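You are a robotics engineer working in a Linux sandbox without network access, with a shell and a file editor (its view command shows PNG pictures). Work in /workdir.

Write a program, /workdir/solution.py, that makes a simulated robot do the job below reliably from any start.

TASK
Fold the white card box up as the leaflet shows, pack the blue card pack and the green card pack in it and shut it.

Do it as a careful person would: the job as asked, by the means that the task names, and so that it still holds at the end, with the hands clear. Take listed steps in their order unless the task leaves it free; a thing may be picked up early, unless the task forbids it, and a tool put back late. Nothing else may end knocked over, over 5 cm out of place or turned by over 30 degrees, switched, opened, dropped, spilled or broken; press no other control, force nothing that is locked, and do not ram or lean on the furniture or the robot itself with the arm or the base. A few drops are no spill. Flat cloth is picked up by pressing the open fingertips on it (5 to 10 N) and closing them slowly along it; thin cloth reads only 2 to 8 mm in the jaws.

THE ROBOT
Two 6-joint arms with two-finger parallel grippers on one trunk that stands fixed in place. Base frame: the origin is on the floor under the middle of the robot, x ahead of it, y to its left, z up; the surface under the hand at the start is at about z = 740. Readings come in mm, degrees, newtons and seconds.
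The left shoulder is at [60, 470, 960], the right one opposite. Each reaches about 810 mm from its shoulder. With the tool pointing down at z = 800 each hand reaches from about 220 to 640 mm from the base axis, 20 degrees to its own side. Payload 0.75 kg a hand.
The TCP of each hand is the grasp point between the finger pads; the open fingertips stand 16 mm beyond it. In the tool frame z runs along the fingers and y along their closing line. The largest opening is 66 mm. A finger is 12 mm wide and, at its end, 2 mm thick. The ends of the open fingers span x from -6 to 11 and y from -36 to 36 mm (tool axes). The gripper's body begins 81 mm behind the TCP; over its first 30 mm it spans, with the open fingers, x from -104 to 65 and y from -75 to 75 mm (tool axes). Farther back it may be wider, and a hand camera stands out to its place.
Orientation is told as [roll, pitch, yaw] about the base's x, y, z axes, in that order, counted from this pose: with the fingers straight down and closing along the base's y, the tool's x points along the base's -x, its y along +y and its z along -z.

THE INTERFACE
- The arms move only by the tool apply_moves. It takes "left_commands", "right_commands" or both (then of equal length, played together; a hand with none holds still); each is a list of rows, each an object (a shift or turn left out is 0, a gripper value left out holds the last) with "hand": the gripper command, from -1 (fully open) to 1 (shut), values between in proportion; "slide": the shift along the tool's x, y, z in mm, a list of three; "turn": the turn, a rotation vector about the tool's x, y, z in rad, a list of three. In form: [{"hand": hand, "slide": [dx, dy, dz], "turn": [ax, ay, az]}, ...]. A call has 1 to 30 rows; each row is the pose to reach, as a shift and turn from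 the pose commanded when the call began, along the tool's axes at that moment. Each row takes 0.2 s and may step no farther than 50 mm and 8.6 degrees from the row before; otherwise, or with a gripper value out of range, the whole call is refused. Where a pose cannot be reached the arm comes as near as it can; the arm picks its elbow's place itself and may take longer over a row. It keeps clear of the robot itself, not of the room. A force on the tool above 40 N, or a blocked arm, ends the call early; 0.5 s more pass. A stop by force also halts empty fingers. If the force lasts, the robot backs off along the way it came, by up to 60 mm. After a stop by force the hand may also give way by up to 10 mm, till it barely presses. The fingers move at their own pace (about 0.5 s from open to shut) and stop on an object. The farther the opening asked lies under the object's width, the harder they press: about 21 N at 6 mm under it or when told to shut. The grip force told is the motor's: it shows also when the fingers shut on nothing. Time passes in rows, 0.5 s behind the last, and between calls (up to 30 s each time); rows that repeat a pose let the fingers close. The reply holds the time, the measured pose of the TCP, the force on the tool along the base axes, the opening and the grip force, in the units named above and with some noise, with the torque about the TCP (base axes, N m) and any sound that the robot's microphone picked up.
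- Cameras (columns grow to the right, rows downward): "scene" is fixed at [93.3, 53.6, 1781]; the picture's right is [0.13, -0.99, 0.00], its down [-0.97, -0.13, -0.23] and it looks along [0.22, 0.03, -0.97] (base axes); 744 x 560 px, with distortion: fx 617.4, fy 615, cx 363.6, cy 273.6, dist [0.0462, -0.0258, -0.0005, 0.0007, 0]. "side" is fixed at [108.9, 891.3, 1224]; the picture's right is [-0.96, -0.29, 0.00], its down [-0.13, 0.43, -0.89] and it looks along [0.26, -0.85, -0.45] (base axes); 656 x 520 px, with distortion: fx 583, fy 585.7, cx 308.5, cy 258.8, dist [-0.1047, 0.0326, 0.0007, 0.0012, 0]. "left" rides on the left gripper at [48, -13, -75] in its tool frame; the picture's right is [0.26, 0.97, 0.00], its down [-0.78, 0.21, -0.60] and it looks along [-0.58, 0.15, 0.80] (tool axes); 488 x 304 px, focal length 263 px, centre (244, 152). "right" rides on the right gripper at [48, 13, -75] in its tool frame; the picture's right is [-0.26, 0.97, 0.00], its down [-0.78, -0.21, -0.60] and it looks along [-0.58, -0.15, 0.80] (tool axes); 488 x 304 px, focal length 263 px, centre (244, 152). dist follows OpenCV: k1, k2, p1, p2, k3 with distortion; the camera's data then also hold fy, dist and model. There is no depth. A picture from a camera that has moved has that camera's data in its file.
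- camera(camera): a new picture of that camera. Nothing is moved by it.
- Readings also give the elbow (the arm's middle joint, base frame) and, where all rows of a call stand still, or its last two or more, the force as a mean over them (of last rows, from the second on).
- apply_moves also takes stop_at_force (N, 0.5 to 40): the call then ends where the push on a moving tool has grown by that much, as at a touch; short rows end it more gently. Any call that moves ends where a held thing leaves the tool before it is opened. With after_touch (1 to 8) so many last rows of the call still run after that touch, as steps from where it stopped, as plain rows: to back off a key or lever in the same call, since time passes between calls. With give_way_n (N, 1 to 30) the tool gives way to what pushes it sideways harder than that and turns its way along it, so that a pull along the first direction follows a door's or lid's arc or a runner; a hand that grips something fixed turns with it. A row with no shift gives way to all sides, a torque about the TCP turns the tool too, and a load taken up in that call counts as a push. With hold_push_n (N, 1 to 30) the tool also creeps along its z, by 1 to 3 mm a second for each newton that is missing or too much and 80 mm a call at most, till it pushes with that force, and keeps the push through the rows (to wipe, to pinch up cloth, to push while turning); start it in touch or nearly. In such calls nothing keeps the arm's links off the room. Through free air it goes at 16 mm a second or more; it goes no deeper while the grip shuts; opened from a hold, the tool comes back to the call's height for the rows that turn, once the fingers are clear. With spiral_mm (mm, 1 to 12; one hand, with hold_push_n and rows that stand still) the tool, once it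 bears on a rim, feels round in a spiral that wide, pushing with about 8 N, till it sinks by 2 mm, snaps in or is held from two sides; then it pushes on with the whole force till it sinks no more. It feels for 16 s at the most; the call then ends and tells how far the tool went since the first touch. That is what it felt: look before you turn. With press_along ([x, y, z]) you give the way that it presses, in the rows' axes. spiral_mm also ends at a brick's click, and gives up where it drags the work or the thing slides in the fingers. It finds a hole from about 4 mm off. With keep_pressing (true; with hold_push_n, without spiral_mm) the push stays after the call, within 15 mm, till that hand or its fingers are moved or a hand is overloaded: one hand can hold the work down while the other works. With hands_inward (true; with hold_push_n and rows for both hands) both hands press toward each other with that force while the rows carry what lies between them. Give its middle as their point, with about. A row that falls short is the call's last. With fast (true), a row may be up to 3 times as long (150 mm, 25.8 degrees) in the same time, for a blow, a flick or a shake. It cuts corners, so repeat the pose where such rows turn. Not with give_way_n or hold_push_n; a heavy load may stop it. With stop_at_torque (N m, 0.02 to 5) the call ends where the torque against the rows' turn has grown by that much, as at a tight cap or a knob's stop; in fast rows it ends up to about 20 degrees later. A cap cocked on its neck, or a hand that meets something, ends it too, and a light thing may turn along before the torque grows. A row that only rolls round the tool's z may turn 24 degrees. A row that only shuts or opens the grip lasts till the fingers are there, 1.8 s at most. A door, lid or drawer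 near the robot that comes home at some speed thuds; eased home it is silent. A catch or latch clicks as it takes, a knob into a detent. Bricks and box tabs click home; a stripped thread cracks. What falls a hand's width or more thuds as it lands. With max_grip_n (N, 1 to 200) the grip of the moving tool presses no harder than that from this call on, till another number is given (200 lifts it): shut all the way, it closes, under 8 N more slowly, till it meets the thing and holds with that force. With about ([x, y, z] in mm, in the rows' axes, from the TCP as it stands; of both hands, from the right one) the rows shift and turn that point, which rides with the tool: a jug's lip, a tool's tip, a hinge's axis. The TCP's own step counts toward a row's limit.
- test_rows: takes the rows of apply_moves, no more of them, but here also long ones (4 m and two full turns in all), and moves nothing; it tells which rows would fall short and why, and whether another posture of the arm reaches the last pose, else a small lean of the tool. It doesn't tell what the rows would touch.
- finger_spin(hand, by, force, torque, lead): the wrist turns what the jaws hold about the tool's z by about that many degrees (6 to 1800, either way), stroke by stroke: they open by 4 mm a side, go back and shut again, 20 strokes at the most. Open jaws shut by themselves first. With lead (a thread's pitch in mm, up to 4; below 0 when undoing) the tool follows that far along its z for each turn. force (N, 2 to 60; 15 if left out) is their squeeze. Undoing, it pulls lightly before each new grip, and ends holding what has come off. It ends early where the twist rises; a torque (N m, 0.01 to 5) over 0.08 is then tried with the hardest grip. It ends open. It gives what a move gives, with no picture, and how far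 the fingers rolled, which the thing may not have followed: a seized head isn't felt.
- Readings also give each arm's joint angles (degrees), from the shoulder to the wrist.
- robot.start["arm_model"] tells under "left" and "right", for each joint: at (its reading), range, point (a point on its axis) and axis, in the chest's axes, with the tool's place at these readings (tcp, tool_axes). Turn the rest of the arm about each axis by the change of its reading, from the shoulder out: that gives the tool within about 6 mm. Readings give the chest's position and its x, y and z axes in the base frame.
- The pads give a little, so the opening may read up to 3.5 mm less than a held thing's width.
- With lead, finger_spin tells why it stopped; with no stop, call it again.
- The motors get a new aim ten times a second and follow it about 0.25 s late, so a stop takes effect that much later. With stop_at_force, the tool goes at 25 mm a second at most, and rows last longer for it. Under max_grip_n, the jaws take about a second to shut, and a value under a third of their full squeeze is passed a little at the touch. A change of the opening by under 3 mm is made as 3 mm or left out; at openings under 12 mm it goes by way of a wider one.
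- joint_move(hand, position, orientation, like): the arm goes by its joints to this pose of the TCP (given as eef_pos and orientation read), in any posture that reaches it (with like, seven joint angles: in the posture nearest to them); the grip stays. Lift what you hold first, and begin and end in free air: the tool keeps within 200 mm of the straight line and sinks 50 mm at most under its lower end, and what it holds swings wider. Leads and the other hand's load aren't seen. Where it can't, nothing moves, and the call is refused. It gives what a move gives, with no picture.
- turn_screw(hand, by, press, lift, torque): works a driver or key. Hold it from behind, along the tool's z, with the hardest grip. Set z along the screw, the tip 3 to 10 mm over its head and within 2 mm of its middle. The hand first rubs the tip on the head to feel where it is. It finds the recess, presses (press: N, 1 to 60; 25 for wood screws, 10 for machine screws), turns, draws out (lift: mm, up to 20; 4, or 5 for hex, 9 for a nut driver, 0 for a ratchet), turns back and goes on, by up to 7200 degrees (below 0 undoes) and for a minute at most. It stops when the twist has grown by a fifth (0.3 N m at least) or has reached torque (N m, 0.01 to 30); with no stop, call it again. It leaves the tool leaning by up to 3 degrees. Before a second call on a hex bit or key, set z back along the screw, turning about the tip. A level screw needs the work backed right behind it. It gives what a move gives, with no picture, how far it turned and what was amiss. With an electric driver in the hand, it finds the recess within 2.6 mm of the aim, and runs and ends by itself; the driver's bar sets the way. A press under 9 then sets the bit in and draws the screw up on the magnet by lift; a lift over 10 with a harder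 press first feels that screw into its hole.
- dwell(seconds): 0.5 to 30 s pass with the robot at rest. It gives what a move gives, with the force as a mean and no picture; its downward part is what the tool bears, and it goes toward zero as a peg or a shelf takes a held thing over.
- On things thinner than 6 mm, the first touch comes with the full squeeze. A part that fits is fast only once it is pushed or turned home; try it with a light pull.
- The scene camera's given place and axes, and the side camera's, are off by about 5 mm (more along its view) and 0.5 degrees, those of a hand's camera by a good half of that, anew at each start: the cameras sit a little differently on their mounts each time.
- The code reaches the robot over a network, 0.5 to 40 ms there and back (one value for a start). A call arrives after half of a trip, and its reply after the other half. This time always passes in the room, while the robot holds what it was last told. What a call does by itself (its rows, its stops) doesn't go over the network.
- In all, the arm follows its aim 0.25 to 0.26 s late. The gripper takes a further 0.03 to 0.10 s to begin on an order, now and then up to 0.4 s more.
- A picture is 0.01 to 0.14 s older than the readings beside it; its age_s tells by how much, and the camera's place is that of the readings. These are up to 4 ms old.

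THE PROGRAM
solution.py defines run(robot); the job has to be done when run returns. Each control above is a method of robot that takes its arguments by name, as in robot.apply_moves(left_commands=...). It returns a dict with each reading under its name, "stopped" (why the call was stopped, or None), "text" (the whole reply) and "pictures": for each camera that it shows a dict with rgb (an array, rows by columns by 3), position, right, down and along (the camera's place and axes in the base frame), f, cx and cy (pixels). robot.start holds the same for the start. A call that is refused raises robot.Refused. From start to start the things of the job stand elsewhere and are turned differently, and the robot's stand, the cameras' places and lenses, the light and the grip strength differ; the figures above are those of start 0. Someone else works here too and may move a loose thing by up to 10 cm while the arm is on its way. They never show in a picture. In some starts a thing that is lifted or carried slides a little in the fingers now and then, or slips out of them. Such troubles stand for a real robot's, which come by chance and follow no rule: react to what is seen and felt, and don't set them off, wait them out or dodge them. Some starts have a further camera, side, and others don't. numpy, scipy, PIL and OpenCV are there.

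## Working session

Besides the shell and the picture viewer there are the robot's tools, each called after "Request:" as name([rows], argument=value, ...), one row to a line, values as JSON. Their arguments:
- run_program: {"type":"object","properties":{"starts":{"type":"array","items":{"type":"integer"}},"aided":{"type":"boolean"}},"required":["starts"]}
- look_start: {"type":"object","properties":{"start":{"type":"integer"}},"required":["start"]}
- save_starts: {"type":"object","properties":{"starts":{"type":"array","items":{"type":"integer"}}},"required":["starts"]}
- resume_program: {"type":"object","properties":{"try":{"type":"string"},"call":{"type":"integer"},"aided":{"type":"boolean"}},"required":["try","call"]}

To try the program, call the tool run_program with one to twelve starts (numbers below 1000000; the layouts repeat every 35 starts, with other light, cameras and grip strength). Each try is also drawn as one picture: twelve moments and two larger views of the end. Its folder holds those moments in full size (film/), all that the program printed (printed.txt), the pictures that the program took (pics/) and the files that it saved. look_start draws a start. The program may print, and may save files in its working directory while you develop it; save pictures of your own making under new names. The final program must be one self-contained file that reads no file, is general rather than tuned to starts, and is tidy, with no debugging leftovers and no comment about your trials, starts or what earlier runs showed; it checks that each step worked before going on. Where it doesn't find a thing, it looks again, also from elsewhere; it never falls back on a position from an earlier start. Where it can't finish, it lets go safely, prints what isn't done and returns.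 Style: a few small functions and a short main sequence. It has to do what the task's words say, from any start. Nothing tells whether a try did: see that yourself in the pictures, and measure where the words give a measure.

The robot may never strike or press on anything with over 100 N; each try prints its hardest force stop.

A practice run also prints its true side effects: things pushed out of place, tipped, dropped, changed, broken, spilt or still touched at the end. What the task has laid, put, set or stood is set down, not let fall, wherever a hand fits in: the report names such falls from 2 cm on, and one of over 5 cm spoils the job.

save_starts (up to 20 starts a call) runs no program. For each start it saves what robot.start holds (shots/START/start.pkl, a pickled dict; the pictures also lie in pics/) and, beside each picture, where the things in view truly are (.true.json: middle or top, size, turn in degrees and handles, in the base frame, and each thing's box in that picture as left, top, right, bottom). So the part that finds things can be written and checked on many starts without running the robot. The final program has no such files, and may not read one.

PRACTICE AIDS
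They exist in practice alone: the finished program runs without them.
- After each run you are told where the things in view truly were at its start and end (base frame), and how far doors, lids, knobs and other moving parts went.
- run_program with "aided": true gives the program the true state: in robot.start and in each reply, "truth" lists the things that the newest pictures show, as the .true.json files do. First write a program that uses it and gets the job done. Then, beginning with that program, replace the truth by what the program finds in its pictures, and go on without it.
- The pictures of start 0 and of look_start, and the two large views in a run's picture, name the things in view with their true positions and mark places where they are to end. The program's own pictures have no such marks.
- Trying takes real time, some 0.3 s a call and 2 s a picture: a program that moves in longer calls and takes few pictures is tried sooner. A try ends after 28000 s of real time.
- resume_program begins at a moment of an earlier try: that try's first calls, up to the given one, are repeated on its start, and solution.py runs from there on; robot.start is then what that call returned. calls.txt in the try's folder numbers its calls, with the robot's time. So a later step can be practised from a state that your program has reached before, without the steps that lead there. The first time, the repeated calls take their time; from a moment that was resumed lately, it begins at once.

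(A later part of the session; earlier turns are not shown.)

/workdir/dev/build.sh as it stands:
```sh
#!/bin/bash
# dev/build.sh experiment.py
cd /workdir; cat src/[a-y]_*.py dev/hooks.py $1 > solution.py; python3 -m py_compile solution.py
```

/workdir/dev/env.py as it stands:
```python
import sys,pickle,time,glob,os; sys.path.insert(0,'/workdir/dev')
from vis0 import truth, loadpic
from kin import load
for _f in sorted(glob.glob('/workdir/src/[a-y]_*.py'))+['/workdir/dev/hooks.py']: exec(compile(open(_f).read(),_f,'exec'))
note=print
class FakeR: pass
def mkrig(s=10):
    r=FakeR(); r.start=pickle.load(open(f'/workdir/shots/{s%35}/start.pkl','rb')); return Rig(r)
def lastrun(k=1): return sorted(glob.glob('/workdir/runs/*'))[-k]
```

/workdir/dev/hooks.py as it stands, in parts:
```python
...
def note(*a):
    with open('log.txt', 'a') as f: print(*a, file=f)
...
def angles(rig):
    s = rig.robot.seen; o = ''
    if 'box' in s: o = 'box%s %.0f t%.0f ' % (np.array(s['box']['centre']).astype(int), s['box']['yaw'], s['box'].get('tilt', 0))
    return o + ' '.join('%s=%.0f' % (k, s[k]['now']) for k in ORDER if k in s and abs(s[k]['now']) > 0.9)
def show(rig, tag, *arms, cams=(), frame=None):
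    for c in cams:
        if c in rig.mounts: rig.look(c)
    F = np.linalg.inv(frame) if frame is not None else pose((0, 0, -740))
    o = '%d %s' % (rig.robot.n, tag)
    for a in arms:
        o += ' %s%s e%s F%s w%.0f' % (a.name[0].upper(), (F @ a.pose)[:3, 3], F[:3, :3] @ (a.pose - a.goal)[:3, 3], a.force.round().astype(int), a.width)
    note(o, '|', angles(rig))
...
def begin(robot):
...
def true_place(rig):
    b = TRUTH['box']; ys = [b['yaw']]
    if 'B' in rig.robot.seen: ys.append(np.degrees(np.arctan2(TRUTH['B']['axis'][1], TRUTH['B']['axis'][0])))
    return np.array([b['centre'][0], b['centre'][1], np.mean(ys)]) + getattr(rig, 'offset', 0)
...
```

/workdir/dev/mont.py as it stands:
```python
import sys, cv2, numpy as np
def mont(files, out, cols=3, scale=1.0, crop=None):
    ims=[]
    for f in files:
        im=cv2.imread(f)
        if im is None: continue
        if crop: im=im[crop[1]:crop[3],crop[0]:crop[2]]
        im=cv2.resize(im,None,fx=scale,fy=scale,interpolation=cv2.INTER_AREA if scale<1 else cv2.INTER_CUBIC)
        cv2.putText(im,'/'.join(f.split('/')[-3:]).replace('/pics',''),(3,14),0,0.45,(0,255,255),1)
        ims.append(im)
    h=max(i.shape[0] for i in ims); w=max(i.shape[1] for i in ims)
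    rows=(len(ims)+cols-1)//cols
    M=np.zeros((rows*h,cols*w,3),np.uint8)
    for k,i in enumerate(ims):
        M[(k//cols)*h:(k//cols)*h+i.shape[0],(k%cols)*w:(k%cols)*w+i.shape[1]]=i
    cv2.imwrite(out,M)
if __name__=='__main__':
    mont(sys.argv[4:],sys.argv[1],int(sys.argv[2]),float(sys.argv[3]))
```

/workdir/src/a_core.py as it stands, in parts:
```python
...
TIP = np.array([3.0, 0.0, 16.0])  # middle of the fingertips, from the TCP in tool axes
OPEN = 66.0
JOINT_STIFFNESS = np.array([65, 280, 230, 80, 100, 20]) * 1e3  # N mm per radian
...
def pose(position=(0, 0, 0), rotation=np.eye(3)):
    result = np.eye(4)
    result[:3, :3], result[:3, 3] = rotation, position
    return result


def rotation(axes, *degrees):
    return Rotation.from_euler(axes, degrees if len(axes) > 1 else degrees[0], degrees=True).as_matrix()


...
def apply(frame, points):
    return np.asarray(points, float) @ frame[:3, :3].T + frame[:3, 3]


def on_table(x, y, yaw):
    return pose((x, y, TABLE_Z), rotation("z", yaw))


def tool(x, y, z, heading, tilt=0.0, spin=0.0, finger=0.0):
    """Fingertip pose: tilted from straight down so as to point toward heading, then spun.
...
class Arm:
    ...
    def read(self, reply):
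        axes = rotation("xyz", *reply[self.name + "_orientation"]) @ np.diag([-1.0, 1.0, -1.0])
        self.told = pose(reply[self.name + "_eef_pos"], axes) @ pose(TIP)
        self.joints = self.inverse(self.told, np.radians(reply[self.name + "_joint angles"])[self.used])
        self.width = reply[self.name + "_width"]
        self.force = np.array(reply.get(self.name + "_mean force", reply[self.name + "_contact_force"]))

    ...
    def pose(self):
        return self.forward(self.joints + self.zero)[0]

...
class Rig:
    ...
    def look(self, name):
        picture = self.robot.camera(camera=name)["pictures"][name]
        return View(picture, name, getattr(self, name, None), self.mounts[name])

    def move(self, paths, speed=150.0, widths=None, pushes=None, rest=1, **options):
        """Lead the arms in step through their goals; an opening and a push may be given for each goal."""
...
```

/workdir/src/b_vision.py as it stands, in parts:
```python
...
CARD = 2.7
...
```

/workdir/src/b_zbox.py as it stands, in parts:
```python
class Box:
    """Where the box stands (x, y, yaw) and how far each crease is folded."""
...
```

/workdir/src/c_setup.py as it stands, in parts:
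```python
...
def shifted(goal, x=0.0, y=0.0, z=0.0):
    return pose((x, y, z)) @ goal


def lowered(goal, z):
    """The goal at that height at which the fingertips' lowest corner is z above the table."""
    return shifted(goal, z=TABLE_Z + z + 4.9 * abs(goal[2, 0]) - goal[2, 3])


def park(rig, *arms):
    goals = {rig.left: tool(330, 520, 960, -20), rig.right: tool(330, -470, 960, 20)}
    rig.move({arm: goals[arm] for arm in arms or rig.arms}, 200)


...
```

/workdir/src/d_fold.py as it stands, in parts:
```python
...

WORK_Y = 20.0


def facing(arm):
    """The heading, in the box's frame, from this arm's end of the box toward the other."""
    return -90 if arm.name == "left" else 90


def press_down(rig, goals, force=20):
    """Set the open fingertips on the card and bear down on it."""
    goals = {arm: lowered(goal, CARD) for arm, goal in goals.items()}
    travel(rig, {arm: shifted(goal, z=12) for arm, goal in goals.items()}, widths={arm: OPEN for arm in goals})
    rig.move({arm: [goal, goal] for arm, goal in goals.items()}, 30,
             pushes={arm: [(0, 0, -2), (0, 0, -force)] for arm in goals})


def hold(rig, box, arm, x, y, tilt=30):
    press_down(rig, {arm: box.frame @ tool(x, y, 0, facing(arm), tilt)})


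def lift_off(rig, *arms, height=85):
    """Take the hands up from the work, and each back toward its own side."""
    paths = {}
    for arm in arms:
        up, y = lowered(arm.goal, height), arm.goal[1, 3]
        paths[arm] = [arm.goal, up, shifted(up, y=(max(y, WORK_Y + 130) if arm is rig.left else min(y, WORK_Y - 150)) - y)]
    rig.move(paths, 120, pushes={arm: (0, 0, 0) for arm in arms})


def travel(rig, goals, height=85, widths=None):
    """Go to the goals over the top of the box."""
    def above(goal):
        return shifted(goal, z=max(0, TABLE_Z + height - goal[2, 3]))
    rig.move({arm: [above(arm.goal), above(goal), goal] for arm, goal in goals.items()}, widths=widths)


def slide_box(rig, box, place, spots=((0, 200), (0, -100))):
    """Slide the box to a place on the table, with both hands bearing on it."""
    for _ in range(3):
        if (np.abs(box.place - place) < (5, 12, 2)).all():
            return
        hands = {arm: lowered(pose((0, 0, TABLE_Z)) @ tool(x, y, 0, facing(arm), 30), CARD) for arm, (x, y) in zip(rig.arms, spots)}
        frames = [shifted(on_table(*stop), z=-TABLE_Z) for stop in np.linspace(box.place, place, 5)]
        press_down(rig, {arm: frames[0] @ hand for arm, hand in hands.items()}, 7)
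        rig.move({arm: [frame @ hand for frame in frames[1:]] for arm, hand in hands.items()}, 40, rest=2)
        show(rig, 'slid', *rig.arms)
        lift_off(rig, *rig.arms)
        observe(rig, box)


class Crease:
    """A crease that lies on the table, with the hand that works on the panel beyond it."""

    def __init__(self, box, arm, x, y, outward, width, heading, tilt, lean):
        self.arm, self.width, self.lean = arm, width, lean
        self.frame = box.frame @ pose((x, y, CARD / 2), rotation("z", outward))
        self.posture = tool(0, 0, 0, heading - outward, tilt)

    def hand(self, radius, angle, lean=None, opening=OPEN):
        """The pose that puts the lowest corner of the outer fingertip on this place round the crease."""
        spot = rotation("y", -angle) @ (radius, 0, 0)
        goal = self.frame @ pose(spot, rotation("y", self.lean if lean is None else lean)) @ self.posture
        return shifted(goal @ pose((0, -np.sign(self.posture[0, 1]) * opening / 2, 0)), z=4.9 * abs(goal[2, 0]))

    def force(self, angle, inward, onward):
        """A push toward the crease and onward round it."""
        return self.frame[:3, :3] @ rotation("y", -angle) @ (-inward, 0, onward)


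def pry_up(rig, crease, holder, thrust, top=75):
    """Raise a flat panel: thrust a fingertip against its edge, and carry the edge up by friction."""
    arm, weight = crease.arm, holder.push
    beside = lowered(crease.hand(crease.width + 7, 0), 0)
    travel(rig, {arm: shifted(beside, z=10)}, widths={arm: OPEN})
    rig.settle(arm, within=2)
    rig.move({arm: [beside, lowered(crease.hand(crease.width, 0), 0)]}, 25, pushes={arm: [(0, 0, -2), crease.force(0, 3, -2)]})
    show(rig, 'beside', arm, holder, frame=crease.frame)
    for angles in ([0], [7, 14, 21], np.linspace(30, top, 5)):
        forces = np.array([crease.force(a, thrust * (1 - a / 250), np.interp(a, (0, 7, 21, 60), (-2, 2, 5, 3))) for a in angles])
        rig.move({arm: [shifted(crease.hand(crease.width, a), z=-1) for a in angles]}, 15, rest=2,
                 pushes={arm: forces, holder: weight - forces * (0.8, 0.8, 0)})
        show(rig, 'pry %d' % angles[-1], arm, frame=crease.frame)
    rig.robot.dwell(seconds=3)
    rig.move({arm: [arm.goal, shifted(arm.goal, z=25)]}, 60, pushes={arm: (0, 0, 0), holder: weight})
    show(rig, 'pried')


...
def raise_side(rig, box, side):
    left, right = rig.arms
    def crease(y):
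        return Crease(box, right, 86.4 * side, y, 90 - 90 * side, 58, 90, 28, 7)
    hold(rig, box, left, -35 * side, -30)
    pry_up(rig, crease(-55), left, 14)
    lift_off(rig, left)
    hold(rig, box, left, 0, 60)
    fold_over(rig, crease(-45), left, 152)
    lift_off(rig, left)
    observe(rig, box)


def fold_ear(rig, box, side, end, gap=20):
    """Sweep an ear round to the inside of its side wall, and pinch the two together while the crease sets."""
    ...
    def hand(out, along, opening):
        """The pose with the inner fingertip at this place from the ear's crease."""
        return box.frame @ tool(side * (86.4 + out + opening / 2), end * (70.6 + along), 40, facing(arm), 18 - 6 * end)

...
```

Request:
resume_program(try="008_start10", call=31, aided=true)

```text
start 10: the program ran to its end; ended at 257 s after 87 calls; force stops 0; side effects: none; picture: runs/012_start10/film.png
truly, at the start (base frame, mm): white card box middle [325.0, 65.0, 741.0], turned -7.0 degrees; blue card pack middle [506.0, -212.0, 748.0], turned 19.0 degrees; white card box inside top [325.0, 67.0, 743.0], turned -7.0 degrees; green card pack middle [441.0, 472.0, 748.0], turned 21.0 degrees; white card box right lid wing middle [454.0, 256.0, 741.0], turned to 0.0 degrees (shut 90.0, open 0.0); white card box lid flap middle [362.0, 358.0, 741.0], turned to 0.0 degrees (shut 90.0, open 0.0); white card box lid middle [350.0, 265.0, 741.0], turned to -0.0 degrees (shut 90.0, open 0.0); white card box right back ear middle [452.0, 151.0, 741.0], turned to 0.0 degrees (shut 90.0, open 0.0); white card box front wall middle [312.0, -37.0, 741.0], turned to -0.0 degrees (shut 90.0, open 0.0); white card box wall top middle [308.0, -69.0, 741.0], turned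 to -0.0 degrees (shut 90.0, open 0.0); white card box inner wall middle [305.0, -101.0, 741.0], turned to -0.0 degrees (shut 90.0, open 0.0); white card box left front ear middle [198.0, -20.0, 741.0], turned to -0.0 degrees (shut 90.0, open 0.0); white card box back wall middle [338.0, 168.0, 741.0], turned to -0.0 degrees (shut 90.0, open 0.0); white card box left lid wing middle [248.0, 281.0, 741.0], turned to 0.0 degrees (shut 90.0, open 0.0); white card box left side middle [211.0, 80.0, 741.0], turned to -0.0 degrees (shut 90.0, open 0.0); white card box right front ear middle [427.0, -48.0, 741.0], turned to -0.0 degrees (shut 90.0, open 0.0)
truly, at the end (base frame, mm): white card box middle [372.0, 19.0, 742.0], turned 6.0 degrees; blue card pack middle [506.0, -212.0, 748.0], turned 19.0 degrees; white card box inside top [372.0, 21.0, 743.0], turned 6.0 degrees; green card pack middle [441.0, 472.0, 748.0], turned 21.0 degrees; white card box back wall middle [361.0, 122.0, 742.0], turned to 0.0 degrees (shut 90.0, open 0.0); white card box right back ear middle [454.0, 129.0, 770.0], turned to -1.3 degrees (shut 90.0, open 0.0); white card box lid middle [350.0, 219.0, 741.0], turned to -0.0 degrees (shut 90.0, open 0.0); white card box left front ear middle [268.0, -93.0, 742.0], turned to 0.0 degrees (shut 90.0, open 0.0); white card box wall top middle [387.0, -116.0, 742.0], turned to 0.1 degrees (shut 90.0, open 0.0); white card box inner wall middle [390.0, -147.0, 742.0], turned to -0.0 degrees (shut 90.0, open 0.0); white card box right lid wing middle [453.0, 234.0, 742.0], turned to 0.0 degrees (shut 90.0, open 0.0); white card box front wall middle [383.0, -83.0, 741.0], turned to -0.0 degrees (shut 90.0, open 0.0); white card box left back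 ear middle [246.0, 106.0, 742.0], turned to 1.2 degrees (shut 90.0, open 0.0); white card box left lid wing middle [247.0, 212.0, 742.0], turned to 0.0 degrees (shut 90.0, open 0.0); white card box right side middle [464.0, 29.0, 770.0], turned to 77.7 degrees (shut 90.0, open 0.0); white card box left side middle [257.0, 7.0, 742.0], turned to 0.0 degrees (shut 90.0, open 0.0)
truly, parts that move: white card box right lid wing turns from 90 (shut) to 0 (open) degrees: 0 at the start, 0 to 0 on the way, 0 at the end; white card box lid flap turns from 90 (shut) to 0 (open) degrees: 0 at the start, 0 to 0 on the way, 0 at the end; white card box lid turns from 90 (shut) to 0 (open) degrees: -0 at the start, -0 to -0 on the way, -0 at the end; white card box right back ear turns from 90 (shut) to 0 (open) degrees: 0 at the start, -14.5 to 0 on the way, -1.3 at the end; white card box front wall turns from 90 (shut) to 0 (open) degrees: -0 at the start, -0 to -0 on the way, -0 at the end; white card box wall top turns from 90 (shut) to 0 (open) degrees: -0 at the start, -0 to 0.1 on the way, 0.1 at the end; white card box inner wall turns from 90 (shut) to 0 (open) degrees: -0 at the start, -0 to -0 on the way, -0 at the end; white card box left front ear turns from 90 (shut) to 0 (open) degrees: -0 at the start, -0 to -0 on the way, 0 at the end
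```

```bash
cd /workdir; cat $(ls -d runs/* | tail -1)/log.txt; python3 dev/mont.py tmp/m.png 3 0.8 $(ls $(ls -d runs/* | tail -1)/pics/*side.png | tail -6)
```

```text
resumed /workdir/runs/008_start10/cp_74.9_333.2_331.9.pkl 0.4000000000000341
34 slid L[305.  233.2   6.1] e[4.  3.7 1. ] F[3 0 0] w66 R[317.1 -67.2   5.8] e[-4.9  2.5  0.6] F[1 3 0] w66 | box[317  40 742] -2 t0 
37 observe | box[317  39 742] -2 t0 
40 slid L[302.6 232.7   6.1] e[1.5 3.2 1. ] F[ 2  0 -1] w66 R[316.1 -64.6   5.8] e[-5.9  5.2  0.6] F[-3  0  6] w66 | box[316  37 742] 0 t0 
43 observe | box[316  36 742] 0 t0 
46 slid L[304.  233.7   6.1] e[2.9 4.2 1. ] F[3 0 0] w66 R[317.9 -66.3   5.5] e[-4.1  3.4  0.3] F[-2  0  5] w66 | box[315  35 742] 1 t0 
49 observe | box[315  34 742] 1 t0 
54 beside R[28.3  1.5  4.7] e[3.1 1.5 3.8] F[6 3 2] w66 L[-118.3   27.9    4. ] e[3.1 2.9 0.2] F[ 0  5 27] w66 | box[316  32 741] 1 t0 
55 pry 0 R[25.  -0.3  6.1] e[-0.2 -0.3  0.8] F[21  4 -2] w66 | box[316  31 741] 1 t0 SF=1
56 pry 21 R[21.1 -0.5 26.8] e[-0.2 -0.5  0.7] F[16  1 -1] w66 | box[316  31 741] 1 t0 SF=22
57 pry 75 R[-19.   -0.4  61.9] e[-1.3 -0.4  0.6] F[7 2 6] w66 | box[316  31 741] 1 t0 SF=78
59 pried | box[316  31 741] 1 t0 SF=42
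64 fold 75 R[-22.1   0.6  40.6] e[ 1.3  0.6 -0.5] F[ 6  4 -3] w66 | box[317  29 741] 1 t0 SF=79
65 fold 115 R[-49.2  -2.6  43.9] e[ 2.1 -2.6 -2.2] F[ 7  3 -2] w66 | box[315  27 742] -1 t0 SF=114 eFB=-1 eNB=1
66 fold 152 R[-58.9  -1.7  35.2] e[12.7 -1.7  8.3] F[ 5 -1 11] w66 | box[315  27 741] -1 t0 SF=132 eFB=-14 eNB=1
67 held R[-58.9  -1.7  35.2] e[12.7 -1.7  8.3] F[ 5 -1 11] w66 | box[315  27 741] -1 t0 SF=132 eFB=-14 eNB=1
69 folded | box[315  27 741] -1 t0 SF=78 eFB=-1 eNB=1
72 observe | box[315  27 742] -1 t0 SF=78 eFB=-1 eNB=1
CHECKPOINT far call 73 t 166.1
76 slid L[349.4 228.    5.7] e[-2.8 -0.1  0.5] F[-6  2 11] w66 R[388.1 -63.5   5.4] e[-5.9  5.6  0.3] F[-5 -2  9] w65 | box[354  27 742] 4 t0 SF=78 eFB=-1
79 observe | box[356  26 742] 4 t0 SF=78 eFB=-1
82 slid L[350.8 228.4   5.3] e[-1.4  0.3  0.1] F[-5  3 13] w66 R[387.9 -65.4   5.3] e[-6.1  3.6  0.1] F[-6 -5  9] w66 | box[365  27 742] 6 t0 SF=78 eFB=-1
85 observe | box[367  27 742] 6 t0 eFB=-1 eNB=1
88 slid L[352.4 228.7   5.5] e[0.3 0.6 0.3] F[-3  4 14] w66 R[389.3 -65.4   5.1] e[-4.6  3.6 -0.1] F[-7 -5 11] w66 | box[369  26 742] 6 t0 SF=78 eFB=-1
91 observe | box[369  26 742] 6 t0 eFB=-1 eNB=1
   !! call 94 ["right hand out of reach, approached as far as the arm can: row 10 (row 10: the arm would meet the robot's body; short by 4.0 mm and 0.0 degrees)"]
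   near 94 {'Rplate': 6}
   !! call 95 ["right hand out of reach, approached as far as the arm can: row 1 (row 1: the arm would meet the robot's body; short by 9.0 mm and 1.0 degrees)"]
   near 95 {'Rplate': 5}
   !! call 96 ["right hand out of reach, approached as far as the arm can: row 1 (row 1: the arm would meet the robot's body; short by 9.0 mm and 1.0 degrees)"]
   near 96 {'Rplate': 5}
   !! call 97 ["right hand out of reach, approached as far as the arm can: row 1 (row 1: the arm would meet the robot's body; short by 4.0 mm and 0.0 degrees)"]
   near 97 {'Rplate': 5}
   near 98 {'Rplate': 5}
   !! call 99 ["right hand out of reach, approached as far as the arm can: row 1 (row 1: the arm would meet the robot's body; short by 6.0 mm and 0.0 degrees)"]
   near 99 {'Rplate': 5}
99 beside R[30.6 -3.6 18.9] e[ 5.3 -3.6 18. ] F[1 1 1] w66 L[-121.8  -27.5    3.7] e[-0.4 -2.5 -0.1] F[-2  2 25] w66 | box[371  23 741] 7 t0 SF=78 eFB=-1 eNB=1
100 pry 0 R[-2.6 13.9 27.3] e[-27.8  13.9  21.9] F[ 1  1 -2] w66 | box[371  23 741] 7 t0 SF=78 eFB=-1 eNB=1
101 pry 21 R[-7.9 10.6 50.3] e[-29.3  10.6  24.2] F[-1  0 -2] w66 | box[371  23 741] 7 t0 SF=78 eFB=-1 eNB=1
102 pry 75 R[-12.3   6.6  70. ] e[5.5 6.6 8.6] F[-2 -2  1] w66 | box[370  23 741] 7 t0 SF=78 eFB=-1 eNB=1
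104 pried | box[370  23 741] 7 t0 SF=78 eFB=-1 eNB=1
   near 108 {'Rplate': 0}
109 fold 75 R[-14.   -5.8  60.3] e[ 9.4 -5.8 19.2] F[-1 -1  0] w66 | box[372  20 741] 6 t0 SF=78 eFB=-1 eNB=1
110 fold 115 R[-43.5  -1.   60.2] e[ 7.8 -1.  14. ] F[-2 -2  1] w66 | box[372  20 741] 6 t0 SF=78 eFB=-1 eNB=1
111 fold 152 R[-58.5  -2.2  36.6] e[13.1 -2.2  9.6] F[-2 -3  1] w66 | box[372  20 741] 6 t0 SF=78 eFB=-1 eNB=1
112 held R[-58.5  -2.2  36.6] e[13.1 -2.2  9.6] F[-2 -3  1] w66 | box[372  20 741] 6 t0 SF=78 eFB=-1 eNB=1
114 folded | box[372  20 741] 6 t0 SF=78 eFB=-1 eNB=1
117 observe | box[372  19 742] 6 t0 SF=78 eFB=-1 eNB=1
CHECKPOINT sides call 118 t 256.7
```

```bash
cd /workdir && cat > dev/x5.py <<'EOF'
observe = true_observe
def run(robot):
    rig, st = begin(robot); L, R = rig.arms
    rig.offset = np.array([4, 1.9, 0]); box = Box(st['place']); rig.look('scene')
    def drag(arm, d, f, speed, mu=0.3):
        rig.move({}, pushes={arm: (0, 0, -f)}, rest=2)
        p0, b0 = arm.pose[:3, 3], true_place(rig)
        u = np.array(d, float) / np.linalg.norm(d)
        rig.move({arm: [shifted(arm.goal, *(2 * u)), shifted(arm.goal, *d)]}, speed, pushes={arm: (mu * f * u[0], mu * f * u[1], -f)}, rest=2)
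        note('drag', d, 'f', f, 'v', speed, 'hand', arm.pose[:3, 3] - p0, 'box', true_place(rig) - b0, 'F', arm.force, 'e', (arm.pose - arm.goal)[:3, 3])
    for tilt in (30, 5):
        hold(rig, box, L, 0, 0, tilt)
        for f, v in ((10, 40), (20, 40), (20, 10), (20, 120)):
            drag(L, (40, 0), f, v); drag(L, (-40, 0), f, v)
        drag(L, (0, -40), 15, 40); drag(L, (0, 40), 15, 40)
        lift_off(rig, L); box.place = true_place(rig)
    # absolute move
    g = L.command @ pose(-TIP)
    o = Rotation.from_matrix(g[:3, :3] @ np.diag([-1., 1, -1])).as_euler('xyz', degrees=True)
    show(rig, 'before', L)
    t = rig.robot.t
    r = rig.robot.joint_move(hand='left', position=g[:3, 3].tolist(), orientation=o.tolist(), like=rig.robot.last['left_joint angles']); L.read(r)
    show(rig, 'joint_move %.1f' % (r['t'] - t), L)
    rig.move({L: L.goal}); show(rig, 'again', L)
    # stop
    hold(rig, box, L, 0, 0, 20)
    show(rig, 'hold', L)
    ok = rig.move({}, pushes={L: (0, 0, -50)}); show(rig, 'stop %s' % ok, L); note(rig.robot.last['stopped'])
    rig.move({L: shifted(L.goal, z=40)}, rest=2); show(rig, 'up', L)
    rig.move({L: shifted(L.goal, z=-15)}, rest=2); show(rig, 'down', L)
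    g = L.command @ pose(-TIP)
    o = Rotation.from_matrix(g[:3, :3] @ np.diag([-1., 1, -1])).as_euler('xyz', degrees=True)
    r = rig.robot.joint_move(hand='left', position=g[:3, 3].tolist(), orientation=o.tolist(), like=rig.robot.last['left_joint angles']); L.read(r)
    show(rig, 'joint_move', L)
EOF
dev/build.sh dev/x5.py
```

```text
(no output)
```

Request:
resume_program(try="008_start10", call=31, aided=true)

```text
start 10: the program ran to its end; ended at 184 s after 55 calls; force stops 1, the hardest at 52 N; side effects: none; picture: runs/013_start10/film.png
truly, at the start (base frame, mm): white card box middle [325.0, 65.0, 741.0], turned -7.0 degrees; blue card pack middle [506.0, -212.0, 748.0], turned 19.0 degrees; white card box inside top [325.0, 67.0, 743.0], turned -7.0 degrees; green card pack middle [441.0, 472.0, 748.0], turned 21.0 degrees; white card box right lid wing middle [454.0, 256.0, 741.0], turned to 0.0 degrees (shut 90.0, open 0.0); white card box lid flap middle [362.0, 358.0, 741.0], turned to 0.0 degrees (shut 90.0, open 0.0); white card box lid middle [350.0, 265.0, 741.0], turned to -0.0 degrees (shut 90.0, open 0.0); white card box right back ear middle [452.0, 151.0, 741.0], turned to 0.0 degrees (shut 90.0, open 0.0); white card box front wall middle [312.0, -37.0, 741.0], turned to -0.0 degrees (shut 90.0, open 0.0); white card box wall top middle [308.0, -69.0, 741.0], turned to -0.0 degrees (shut 90.0, open 0.0); white card box inner wall middle [305.0, -101.0, 741.0], turned to -0.0 degrees (shut 90.0, open 0.0); white card box left front ear middle [198.0, -20.0, 741.0], turned to -0.0 degrees (shut 90.0, open 0.0); white card box back wall middle [338.0, 168.0, 741.0], turned to -0.0 degrees (shut 90.0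, open 0.0); white card box left lid wing middle [248.0, 281.0, 741.0], turned to 0.0 degrees (shut 90.0, open 0.0); white card box left side middle [211.0, 80.0, 741.0], turned to -0.0 degrees (shut 90.0, open 0.0); white card box right front ear middle [427.0, -48.0, 741.0], turned to -0.0 degrees (shut 90.0, open 0.0)
truly, at the end (base frame, mm): white card box middle [340.0, 38.0, 742.0], turned -9.0 degrees; blue card pack middle [506.0, -212.0, 748.0], turned 19.0 degrees; white card box inside top [340.0, 40.0, 743.0], turned -9.0 degrees; green card pack middle [441.0, 472.0, 748.0], turned 21.0 degrees; white card box back wall middle [357.0, 140.0, 742.0], turned to 0.0 degrees (shut 90.0, open 0.0); white card box left side middle [226.0, 57.0, 742.0], turned to 0.1 degrees (shut 90.0, open 0.0); white card box front wall middle [323.0, -64.0, 742.0], turned to 0.0 degrees (shut 90.0, open 0.0); white card box right side middle [454.0, 19.0, 742.0], turned to 0.0 degrees (shut 90.0, open 0.0); white card box left back ear middle [242.0, 156.0, 742.0], turned to 0.2 degrees (shut 90.0, open 0.0); white card box wall top middle [318.0, -96.0, 742.0], turned to -0.0 degrees (shut 90.0, open 0.0); white card box right back ear middle [470.0, 118.0, 742.0], turned to 0.1 degrees (shut 90.0, open 0.0); white card box left front ear middle [210.0, -42.0, 742.0], turned to 0.0 degrees (shut 90.0, open 0.0); white card box right front ear middle [438.0, -79.0, 742.0], turned to 0.0 degrees (shut 90.0, open 0.0); white card box inner wall middle [313.0, -127.0, 742.0], turned to -0.0 degrees (shut 90.0, open 0.0); white card box lid middle [373.0, 237.0, 742.0], turned to -0.0 degrees (shut 90.0, open 0.0); white card box left lid wing middle [271.0, 257.0, 742.0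], turned to 0.0 degrees (shut 90.0, open 0.0)
truly, parts that move: white card box right lid wing turns from 90 (shut) to 0 (open) degrees: 0 at the start, 0 to 0 on the way, 0 at the end; white card box lid flap turns from 90 (shut) to 0 (open) degrees: 0 at the start, 0 to 0 on the way, 0 at the end; white card box lid turns from 90 (shut) to 0 (open) degrees: -0 at the start, -0 to -0 on the way, -0 at the end; white card box right back ear turns from 90 (shut) to 0 (open) degrees: 0 at the start, 0 to 0.1 on the way, 0.1 at the end; white card box front wall turns from 90 (shut) to 0 (open) degrees: -0 at the start, -0 to 0.3 on the way, 0 at the end; white card box wall top turns from 90 (shut) to 0 (open) degrees: -0 at the start, -0 to -0 on the way, -0 at the end; white card box inner wall turns from 90 (shut) to 0 (open) degrees: -0 at the start, -0 to -0 on the way, -0 at the end; white card box left front ear turns from 90 (shut) to 0 (open) degrees: -0 at the start, -0 to -0 on the way, 0 at the end
```

```bash
cd /workdir; cat $(ls -d runs/* | tail -1)/log.txt
```

```text
resumed /workdir/runs/008_start10/cp_74.9_333.2_331.9.pkl 0.4000000000000341
drag (40, 0) f 10 v 40 hand [33.3 -5.4  0. ] box [30.  -6.   0.8] F [-7.7  1.4 14. ] e [-5.3 -2.7  0.2]
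drag (-40, 0) f 10 v 40 hand [-30.8   8.2   0.3] box [-25.    5.   -0.8] F [ 5.4 -1.   6.8] e [3.9 5.6 0.4]
drag (40, 0) f 20 v 40 hand [31.3 -7.2 -0.3] box [27. -7.  0.] F [-12.    3.1  24.3] e [-5.2 -1.6  0.1]
drag (-40, 0) f 20 v 40 hand [-34.    8.4   0. ] box [-28.    6.   -0.3] F [ 8.1 -0.9 14.2] e [0.9 7.  0.2]
drag (40, 0) f 20 v 10 hand [34.4 -8.4 -0.2] box [32.  -9.   0.3] F [-11.9   3.9  24.9] e [-4.6 -1.7 -0.1]
drag (-40, 0) f 20 v 10 hand [-33.1   9.    0. ] box [-28.    6.    0.8] F [ 7.6 -0.  14.8] e [2.4 7.5 0.1]
drag (40, 0) f 20 v 120 hand [32.  -8.8 -0.2] box [28.  -8.   0.3] F [-12.9   4.5  26.1] e [-5.5 -1.5 -0.1]
drag (-40, 0) f 20 v 120 hand [-32.    7.8   0.5] box [-26.   5.   0.] F [ 8.2 -0.4 15. ] e [2.6 6.6 0.4]
drag (0, -40) f 15 v 40 hand [  6.3 -39.1  -0.2] box [  6.  -38.    0.8] F [-1.9 10.5 20.8] e [8.9 7.4 0.2]
drag (0, 40) f 15 v 40 hand [-8.  36.9  0.1] box [-7.  31.  -1.1] F [ 1.8 -6.7  9.8] e [0.9 4.1 0.2]
drag (40, 0) f 10 v 40 hand [31.  -7.9 -0.2] box [30.  -7.   1.1] F [-8.3  3.3 15.8] e [-6.9 -3.2 -0.4]
drag (-40, 0) f 10 v 40 hand [-26.4   9.3   0.5] box [-22.    7.   -0.8] F [ 5.9 -2.6  8.2] e [6.7 6.2 0.1]
drag (40, 0) f 20 v 40 hand [27.3 -7.5 -0.7] box [25. -7.  0.] F [-12.4   4.6  24.8] e [-5.7 -0.9 -0.4]
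drag (-40, 0) f 20 v 40 hand [-31.2   9.    0.1] box [-30.    8.   -1.4] F [ 8.6 -1.9 15.7] e [ 3.3  8.2 -0.3]
drag (40, 0) f 20 v 10 hand [30.4 -8.9 -0.3] box [30.  -9.   0.3] F [-12.6   6.1  25.9] e [-5.9 -0.6 -0.4]
drag (-40, 0) f 20 v 10 hand [-30.    8.8  -0. ] box [-27.    8.   -1.1] F [ 8.4 -2.4 16.3] e [ 4.2  8.3 -0.4]
drag (40, 0) f 20 v 120 hand [30.2 -9.1 -0.4] box [28.  -9.   0.8] F [-12.8   5.4  26.2] e [-4.9 -0.7 -0.4]
drag (-40, 0) f 20 v 120 hand [-30.3   8.    0.5] box [-26.    6.   -0.8] F [ 8.6 -2.4 16.6] e [5.2 7.3 0.1]
drag (0, -40) f 15 v 40 hand [  4.8 -36.7  -0.2] box [  4.  -36.   -0.8] F [-2.4 12.9 24.4] e [10.4 10.4 -0.1]
drag (0, 40) f 15 v 40 hand [-8.6 34.7 -0.1] box [-8.  31.  -0.3] F [ 2.1 -7.6 11.5] e [ 1.8  5.  -0.2]
78 before L[339.7 152.6  86.4] e[1.7 2.6 1. ] F[ 2 -4 -2] w66 | box[339  40 742] -10 t0 
79 joint_move 0.7 L[337.2 151.9  85.6] e[-0.8  1.9  0.1] F[ 0 -1  1] w66 | box[339  40 742] -10 t0 
80 again L[337.2 151.9  85.6] e[-0.8  1.9  0.1] F[0 0 0] w66 | box[339  40 742] -10 t0 
82 hold L[342.   45.7   4.4] e[-1.   3.8 -0. ] F[-5  7 33] w64 | box[340  38 741] -9 t0 
   !! call 83 ['stops so far: 1, the hardest at 52 N', 'stopped in row 4 (left hand): the force on the tool passed its limit at 52 N (the readings are from after the stop); the commanded pose is now the measured one']
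83 stop False L[341.5  45.6   4.6] e[0. 0. 0.] F[-2  1  5] w65 | box[340  38 741] -9 t0 
stopped in row 4 (left hand): the force on the tool passed its limit at 52 N (the readings are from after the stop); the commanded pose is now the measured one
   !! call 84 ['stops so far: 1, the hardest at 52 N']
84 up L[342.4  45.7  45. ] e[1.  0.1 0.5] F[ 1  0 -2] w66 | box[340  38 742] -9 t0 
   !! call 85 ['stops so far: 1, the hardest at 52 N']
85 down L[342.6  45.7  31.6] e[1.1 0.1 2.1] F[0 0 1] w66 | box[340  38 742] -9 t0 
   !! call 86 ['stops so far: 1, the hardest at 52 N']
86 joint_move L[340.5  49.1  23.3] e[-0.9  3.6 -6.3] F[1 0 1] w66 | box[340  38 742] -9 t0 
```

```bash
cd /workdir && python3 - <<'EOF'
s=open('src/d_fold.py').read()
s=s.replace("WORK_Y = 20.0\n","WORK_Y = -10.0\nHOME = (322, WORK_Y, 3)\nAWAY = (352, WORK_Y, 25)\n")
a=s.index('def press_down('); b=s.index('def lift_off(')
s=s[:a]+'''def aim(arm, frame, x, y, z, tilt):
    """A fingertip pose in the box's frame, tilted toward the arm's end by at least this much and enough to reach."""
    while np.linalg.norm(apply(frame @ tool(x, y, z, facing(arm), tilt), WRIST) - arm.points[1]) > REACH and tilt < 42:
        tilt += 2
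    return frame @ tool(x, y, z, facing(arm), tilt)


def press_down(rig, goals, force, opening=OPEN):
    """Set the fingertips on the card and bear down on it."""
    goals = {arm: lowered(goal, CARD) for arm, goal in goals.items()}
    travel(rig, {arm: shifted(goal, z=12) for arm, goal in goals.items()}, widths={arm: opening for arm in goals})
    rig.move({arm: [goal, goal] for arm, goal in goals.items()}, 30,
             pushes={arm: [(0, 0, -2), (0, 0, -force)] for arm in goals})


def hold(rig, box, arm, x, y, tilt=30, opening=OPEN):
    press_down(rig, {arm: aim(arm, box.frame, x, y, 0, tilt)}, 18, opening)


'''+s[b:]
a=s.index('def slide_box('); b=s.index('class Crease')
s=s[:a]+'''def slide_box(rig, box, place, ends=(105, -150)):
    """Slide the box to a place on the table, with both hands bearing on it."""
    for _ in range(3):
        if (np.abs(box.place - place) < (6, 15, 3)).all():
            return
        spots = {arm: min((-25, 0, 25), key=lambda x: abs(apply(box.frame, (x, y, 0))[0] - 360)) for arm, y in zip(rig.arms, ends)}
        press_down(rig, {arm: aim(arm, box.frame, spots[arm], y, 0, 12) for arm, y in zip(rig.arms, ends)}, 14)
        carries = [on_table(*stop) @ np.linalg.inv(box.frame) for stop in np.linspace(box.place, place, 6)]
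        ways = {arm: (carries[-1] @ arm.goal - arm.goal)[:2, 3] for arm in rig.arms}
        rig.move({arm: [carry @ arm.goal for carry in carries] for arm in rig.arms}, 50, rest=2,
                 pushes={arm: (*(6.5 * way / (np.linalg.norm(way) + 2)), -14) for arm, way in ways.items()})
        show(rig, 'slid', *rig.arms)
        lift_off(rig, *rig.arms)
        observe(rig, box)


'''+s[b:]
s=s.replace("hold(rig, box, left, 0, 60)","hold(rig, box, left, -35 * side, 55)").replace("crease(-55), left, 14","crease(-60), left, 14").replace("a / 30","a / 27")
s=s.replace("""        return box.frame @ tool(side * (86.4 + out + opening / 2), end * (70.6 + along), 40, facing(arm), 18 - 6 * end)""",
"""        return box.frame @ tool(side * (86.4 + out + opening / 2), end * (70.6 + along), 42, facing(arm), 12)""")
s+='''

def roll_front(rig, box):
    left, right = rig.arms

    def hand(y, z, lean, opening=0):
        """The pose with the leading fingertip at this place from the front crease."""
        return box.frame @ pose((0, y - 74.1, z), rotation("x", lean)) @ tool(0, 0, 0, 0, finger=opening / 2)

    def carried(front, inner):
        spot = rotation("x", -front) @ (0, -61, 0) + rotation("x", -inner) @ (0, -30, 0)
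        return hand(spot[1], spot[2] + CARD / 2, 90 - inner)

    hold(rig, box, left, 0, 50, 38, 0)
    crease = Crease(box, right, 0, -135.5, -90, 58.8, 0, 0, 20)
    pry_up(rig, crease, left, 10, gentle=True)
    travel(rig, {right: crease.hand(64, 8, 30)})
    rig.move({right: [crease.hand(45, 30, 30), crease.hand(30, 60, 30)]}, 30, rest=2)
    show(rig, 'under', right, frame=box.frame, cams=['side'])
    rig.move({right: carried(0, 60)}, 40, widths={right: 0}, rest=3)
    show(rig, 'gripped', right, frame=box.frame)
    rig.move({right: [carried(a, 60 + a / 3) for a in range(15, 91, 15)]}, 30, rest=2)
    show(rig, 'up', right, frame=box.frame, cams=['side'])
    rig.robot.dwell(seconds=8)
    rig.move({right: carried(65, 75)}, 40)
    rig.move({right: [right.goal, right.goal @ pose((0, 0, -55))]}, 60, widths={right: 50})
    show(rig, 'let go', cams=['side'])
    checkpoint(rig, 'front up', place=box.place)
    tuck_front(rig, box)


def tuck_front(rig, box):
    left, right = rig.arms

    def hand(y, z, lean, opening=0):
        """The pose with the leading fingertip at this place from the front crease."""
        return box.frame @ pose((0, y - 74.1, z), rotation("x", lean)) @ tool(0, 0, 0, 0, finger=opening / 2)

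    rig.move({right: [hand(-105, 135, 25, 10), hand(-100, 75, 25, 10)]}, widths={right: 10})
    for way in ([(-40, 80, 22, 10), (-2, 84, 18, 10)], [(25, 82, 12, 30)], [(38, 62, 10, 46)], [(34, 38, 8, 40)], [(21, 25, 4, 25)], [(9, 21, 0, 10)], [(3.5, 21, 0, 0)]):
        rig.move({right: [hand(*stop) for stop in way]}, 30, widths={right: [stop[3] for stop in way]}, rest=2)
        show(rig, 'roll', right, frame=box.frame, cams=['side'] if way[0][0] in (38, 9) else [])
    rig.robot.dwell(seconds=8)
    rig.move({}, widths={right: 40}, rest=3)
    show(rig, 'open')
    lift_off(rig, right)
    lift_off(rig, left)
    observe(rig, box)
'''
s=s.replace("def pry_up(rig, crease, holder, thrust, top=75):","def pry_up(rig, crease, holder, thrust, top=75, gentle=False):")
s=s.replace("thrust * (1 - a / 250), np","thrust * (1 - a / 250) * (min(1, 0.4 + a / 20) if gentle else 1), np")
open('src/d_fold.py','w').write(s)
EOF
cat > tmp/d1.py <<'EOF'
exec(open('/workdir/dev/dry.py').read())
checkpoint=lambda *a,**k:None
park(rig); show(rig,'park')
def sl(a,b):
    global observe
    box=Box(a); o=observe
    def observe(rig,box): box.place=np.array(b,float)
    slide_box(rig,box,b); observe=o
    return box
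box=sl((329,67,-7),HOME); raise_side(rig,box,1)
box=sl(HOME,AWAY); raise_side(rig,box,-1)
box=sl(AWAY,HOME)
hold(rig,box,R,0,-55,30)
for s in (1,-1): fold_ear(rig,box,s,1)
lift_off(rig,R)
hold(rig,box,L,0,50,38,0)
for s in (1,-1): fold_ear(rig,box,s,-1)
lift_off(rig,L)
roll_front(rig,box)
EOF
python3 tmp/d1.py | grep -nv '{}'
```

```text
Traceback (most recent call last):
  File "/workdir/tmp/d1.py", line 10, in <module>
    box=sl((329,67,-7),HOME); raise_side(rig,box,1)
  File "/workdir/tmp/d1.py", line 8, in sl
    slide_box(rig,box,b); observe=o
    ~~~~~~~~~^^^^^^^^^^^
  File "/workdir/src/d_fold.py", line 56, in slide_box
    press_down(rig, {arm: aim(arm, box.frame, spots[arm], y, 0, 12) for arm, y in zip(rig.arms, ends)}, 14)
                          ~~~^^^^^^^^^^^^^^^^^^^^^^^^^^^^^^^^^^^^^^
  File "/workdir/src/d_fold.py", line 17, in aim
    while np.linalg.norm(apply(frame @ tool(x, y, z, facing(arm), tilt), WRIST) - arm.points[1]) > REACH and tilt < 42:
                                                                         ^^^^^
NameError: name 'WRIST' is not defined
```

```bash
cd /workdir && sed -i 's/^OPEN = 66.0/WRIST = np.array([-3.0, 0.0, -216.0])  # from the fingertips\nREACH = 575.0  # the farthest that the wrist is asked to be from its shoulder\nOPEN = 66.0/' src/a_core.py && python3 tmp/d1.py | grep -nv '{}'
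```

```text
3:beside 11s {'Rleaf': 9}
20:fold 75 13s {'Lwrist': 11}
21:fold 115 2s {'Lwrist': 11}
22:fold 152 2s {'Lwrist': 11}
24:folded 5s {'Lwrist': 11}
25:observe 3s {'Lwrist': 11}
33:ear 5s {'Lplate': 0}
34:ear 2s {'Lplate': 6}
45:ear 4s {'Rplate': 10}
```

```bash
cd /workdir && python3 - <<'EOF'
s=open('src/d_fold.py').read()
s=s.replace("HOME = (322, WORK_Y, 3)\nAWAY = (352, WORK_Y, 25)\n","CLOSE = (318, WORK_Y, 0)\nAWAY = (352, WORK_Y, 25)\nHOME = (358, WORK_Y, 0)\n")
open('src/d_fold.py','w').write(s)
EOF
cat > dev/x4.py <<'EOF'
observe = true_observe
def run(robot):
    rig, st = begin(robot); L, R = rig.arms
    rig.offset = np.array([4, 1.9, 0]); box = Box(st['place'])
    dy = np.array([0, 20, 0])
    slide_box(rig, box, CLOSE + dy)
    raise_side(rig, box, 1)
    checkpoint(rig, 'far', place=box.place)
    slide_box(rig, box, AWAY + dy)
    raise_side(rig, box, -1)
    slide_box(rig, box, HOME + dy)
    checkpoint(rig, 'sides', place=box.place)
    if min(box.angles['far side'], box.angles['near side']) < 75: return
    hold(rig, box, R, 0, -55, 30)
    for s in (1, -1): fold_ear(rig, box, s, 1)
    lift_off(rig, R); observe(rig, box)
    hold(rig, box, L, 0, 50, 38, 0)
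    for s in (1, -1): fold_ear(rig, box, s, -1)
    lift_off(rig, L); observe(rig, box)
    checkpoint(rig, 'ears', place=box.place)
EOF
dev/build.sh dev/x4.py
```

```text
(no output)
```

Request:
resume_program(try="008_start10", call=31, aided=true)

```text
start 10: the program ran to its end; ended at 376 s after 130 calls; force stops 0; side effects: none; picture: runs/014_start10/film.png
truly, at the start (base frame, mm): white card box middle [325.0, 65.0, 741.0], turned -7.0 degrees; blue card pack middle [506.0, -212.0, 748.0], turned 19.0 degrees; white card box inside top [325.0, 67.0, 743.0], turned -7.0 degrees; green card pack middle [441.0, 472.0, 748.0], turned 21.0 degrees; white card box right lid wing middle [454.0, 256.0, 741.0], turned to 0.0 degrees (shut 90.0, open 0.0); white card box lid flap middle [362.0, 358.0, 741.0], turned to 0.0 degrees (shut 90.0, open 0.0); white card box lid middle [350.0, 265.0, 741.0], turned to -0.0 degrees (shut 90.0, open 0.0); white card box right back ear middle [452.0, 151.0, 741.0], turned to 0.0 degrees (shut 90.0, open 0.0); white card box front wall middle [312.0, -37.0, 741.0], turned to -0.0 degrees (shut 90.0, open 0.0); white card box wall top middle [308.0, -69.0, 741.0], turned to -0.0 degrees (shut 90.0, open 0.0); white card box inner wall middle [305.0, -101.0, 741.0], turned to -0.0 degrees (shut 90.0, open 0.0); white card box left front ear middle [198.0, -20.0, 741.0], turned to -0.0 degrees (shut 90.0, open 0.0); white card box back wall middle [338.0, 168.0, 741.0], turned to -0.0 degrees (shut 90.0, open 0.0); white card box left lid wing middle [248.0, 281.0, 741.0], turned to 0.0 degrees (shut 90.0, open 0.0); white card box left side middle [211.0, 80.0, 741.0], turned to -0.0 degrees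 (shut 90.0, open 0.0); white card box right front ear middle [427.0, -48.0, 741.0], turned to -0.0 degrees (shut 90.0, open 0.0)
truly, at the end (base frame, mm): white card box middle [325.0, 1.0, 742.0], turned 15.0 degrees; blue card pack middle [506.0, -212.0, 748.0], turned 19.0 degrees; white card box inside top [324.0, 2.0, 743.0], turned 15.0 degrees; green card pack middle [441.0, 472.0, 748.0], turned 21.0 degrees; white card box left front ear middle [256.0, -120.0, 769.0], turned to -16.0 degrees (shut 90.0, open 0.0); white card box right back ear middle [384.0, 120.0, 770.0], turned to 0.8 degrees (shut 90.0, open 0.0); white card box back wall middle [298.0, 100.0, 742.0], turned to 0.0 degrees (shut 90.0, open 0.0); white card box lid middle [272.0, 195.0, 742.0], turned to -0.0 degrees (shut 90.0, open 0.0); white card box left back ear middle [205.0, 71.0, 769.0], turned to -15.5 degrees (shut 90.0, open 0.0); white card box wall top middle [360.0, -130.0, 742.0], turned to -0.1 degrees (shut 90.0, open 0.0); white card box inner wall middle [368.0, -161.0, 742.0], turned to 0.1 degrees (shut 90.0, open 0.0); white card box front wall middle [352.0, -99.0, 742.0], turned to 0.0 degrees (shut 90.0, open 0.0); white card box right lid wing middle [372.0, 225.0, 742.0], turned to 0.1 degrees (shut 90.0, open 0.0); white card box right side middle [411.0, 24.0, 771.0], turned to 84.8 degrees (shut 90.0, open 0.0); white card box left side middle [238.0, -23.0, 770.0], turned to 83.5 degrees (shut 90.0, open 0.0); white card box left lid wing middle [171.0, 171.0, 742.0], turned to 0.1 degrees (shut 90.0, open 0.0)
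truly, parts that move: white card box right lid wing turns from 90 (shut) to 0 (open) degrees: 0 at the start, 0 to 0.1 on the way, 0.1 at the end; white card box lid flap turns from 90 (shut) to 0 (open) degrees: 0 at the start, 0 to 0 on the way, 0 at the end; white card box lid turns from 90 (shut) to 0 (open) degrees: -0 at the start, -0 to 0.1 on the way, -0 at the end; white card box right back ear turns from 90 (shut) to 0 (open) degrees: 0 at the start, -18.3 to 3.3 on the way, 0.8 at the end; white card box front wall turns from 90 (shut) to 0 (open) degrees: -0 at the start, -0 to -0 on the way, 0 at the end; white card box wall top turns from 90 (shut) to 0 (open) degrees: -0 at the start, -0.2 to -0 on the way, -0.1 at the end; white card box inner wall turns from 90 (shut) to 0 (open) degrees: -0 at the start, -0 to 0.2 on the way, 0.1 at the end; white card box left front ear turns from 90 (shut) to 0 (open) degrees: -0 at the start, -32.4 to -0 on the way, -16 at the end
```

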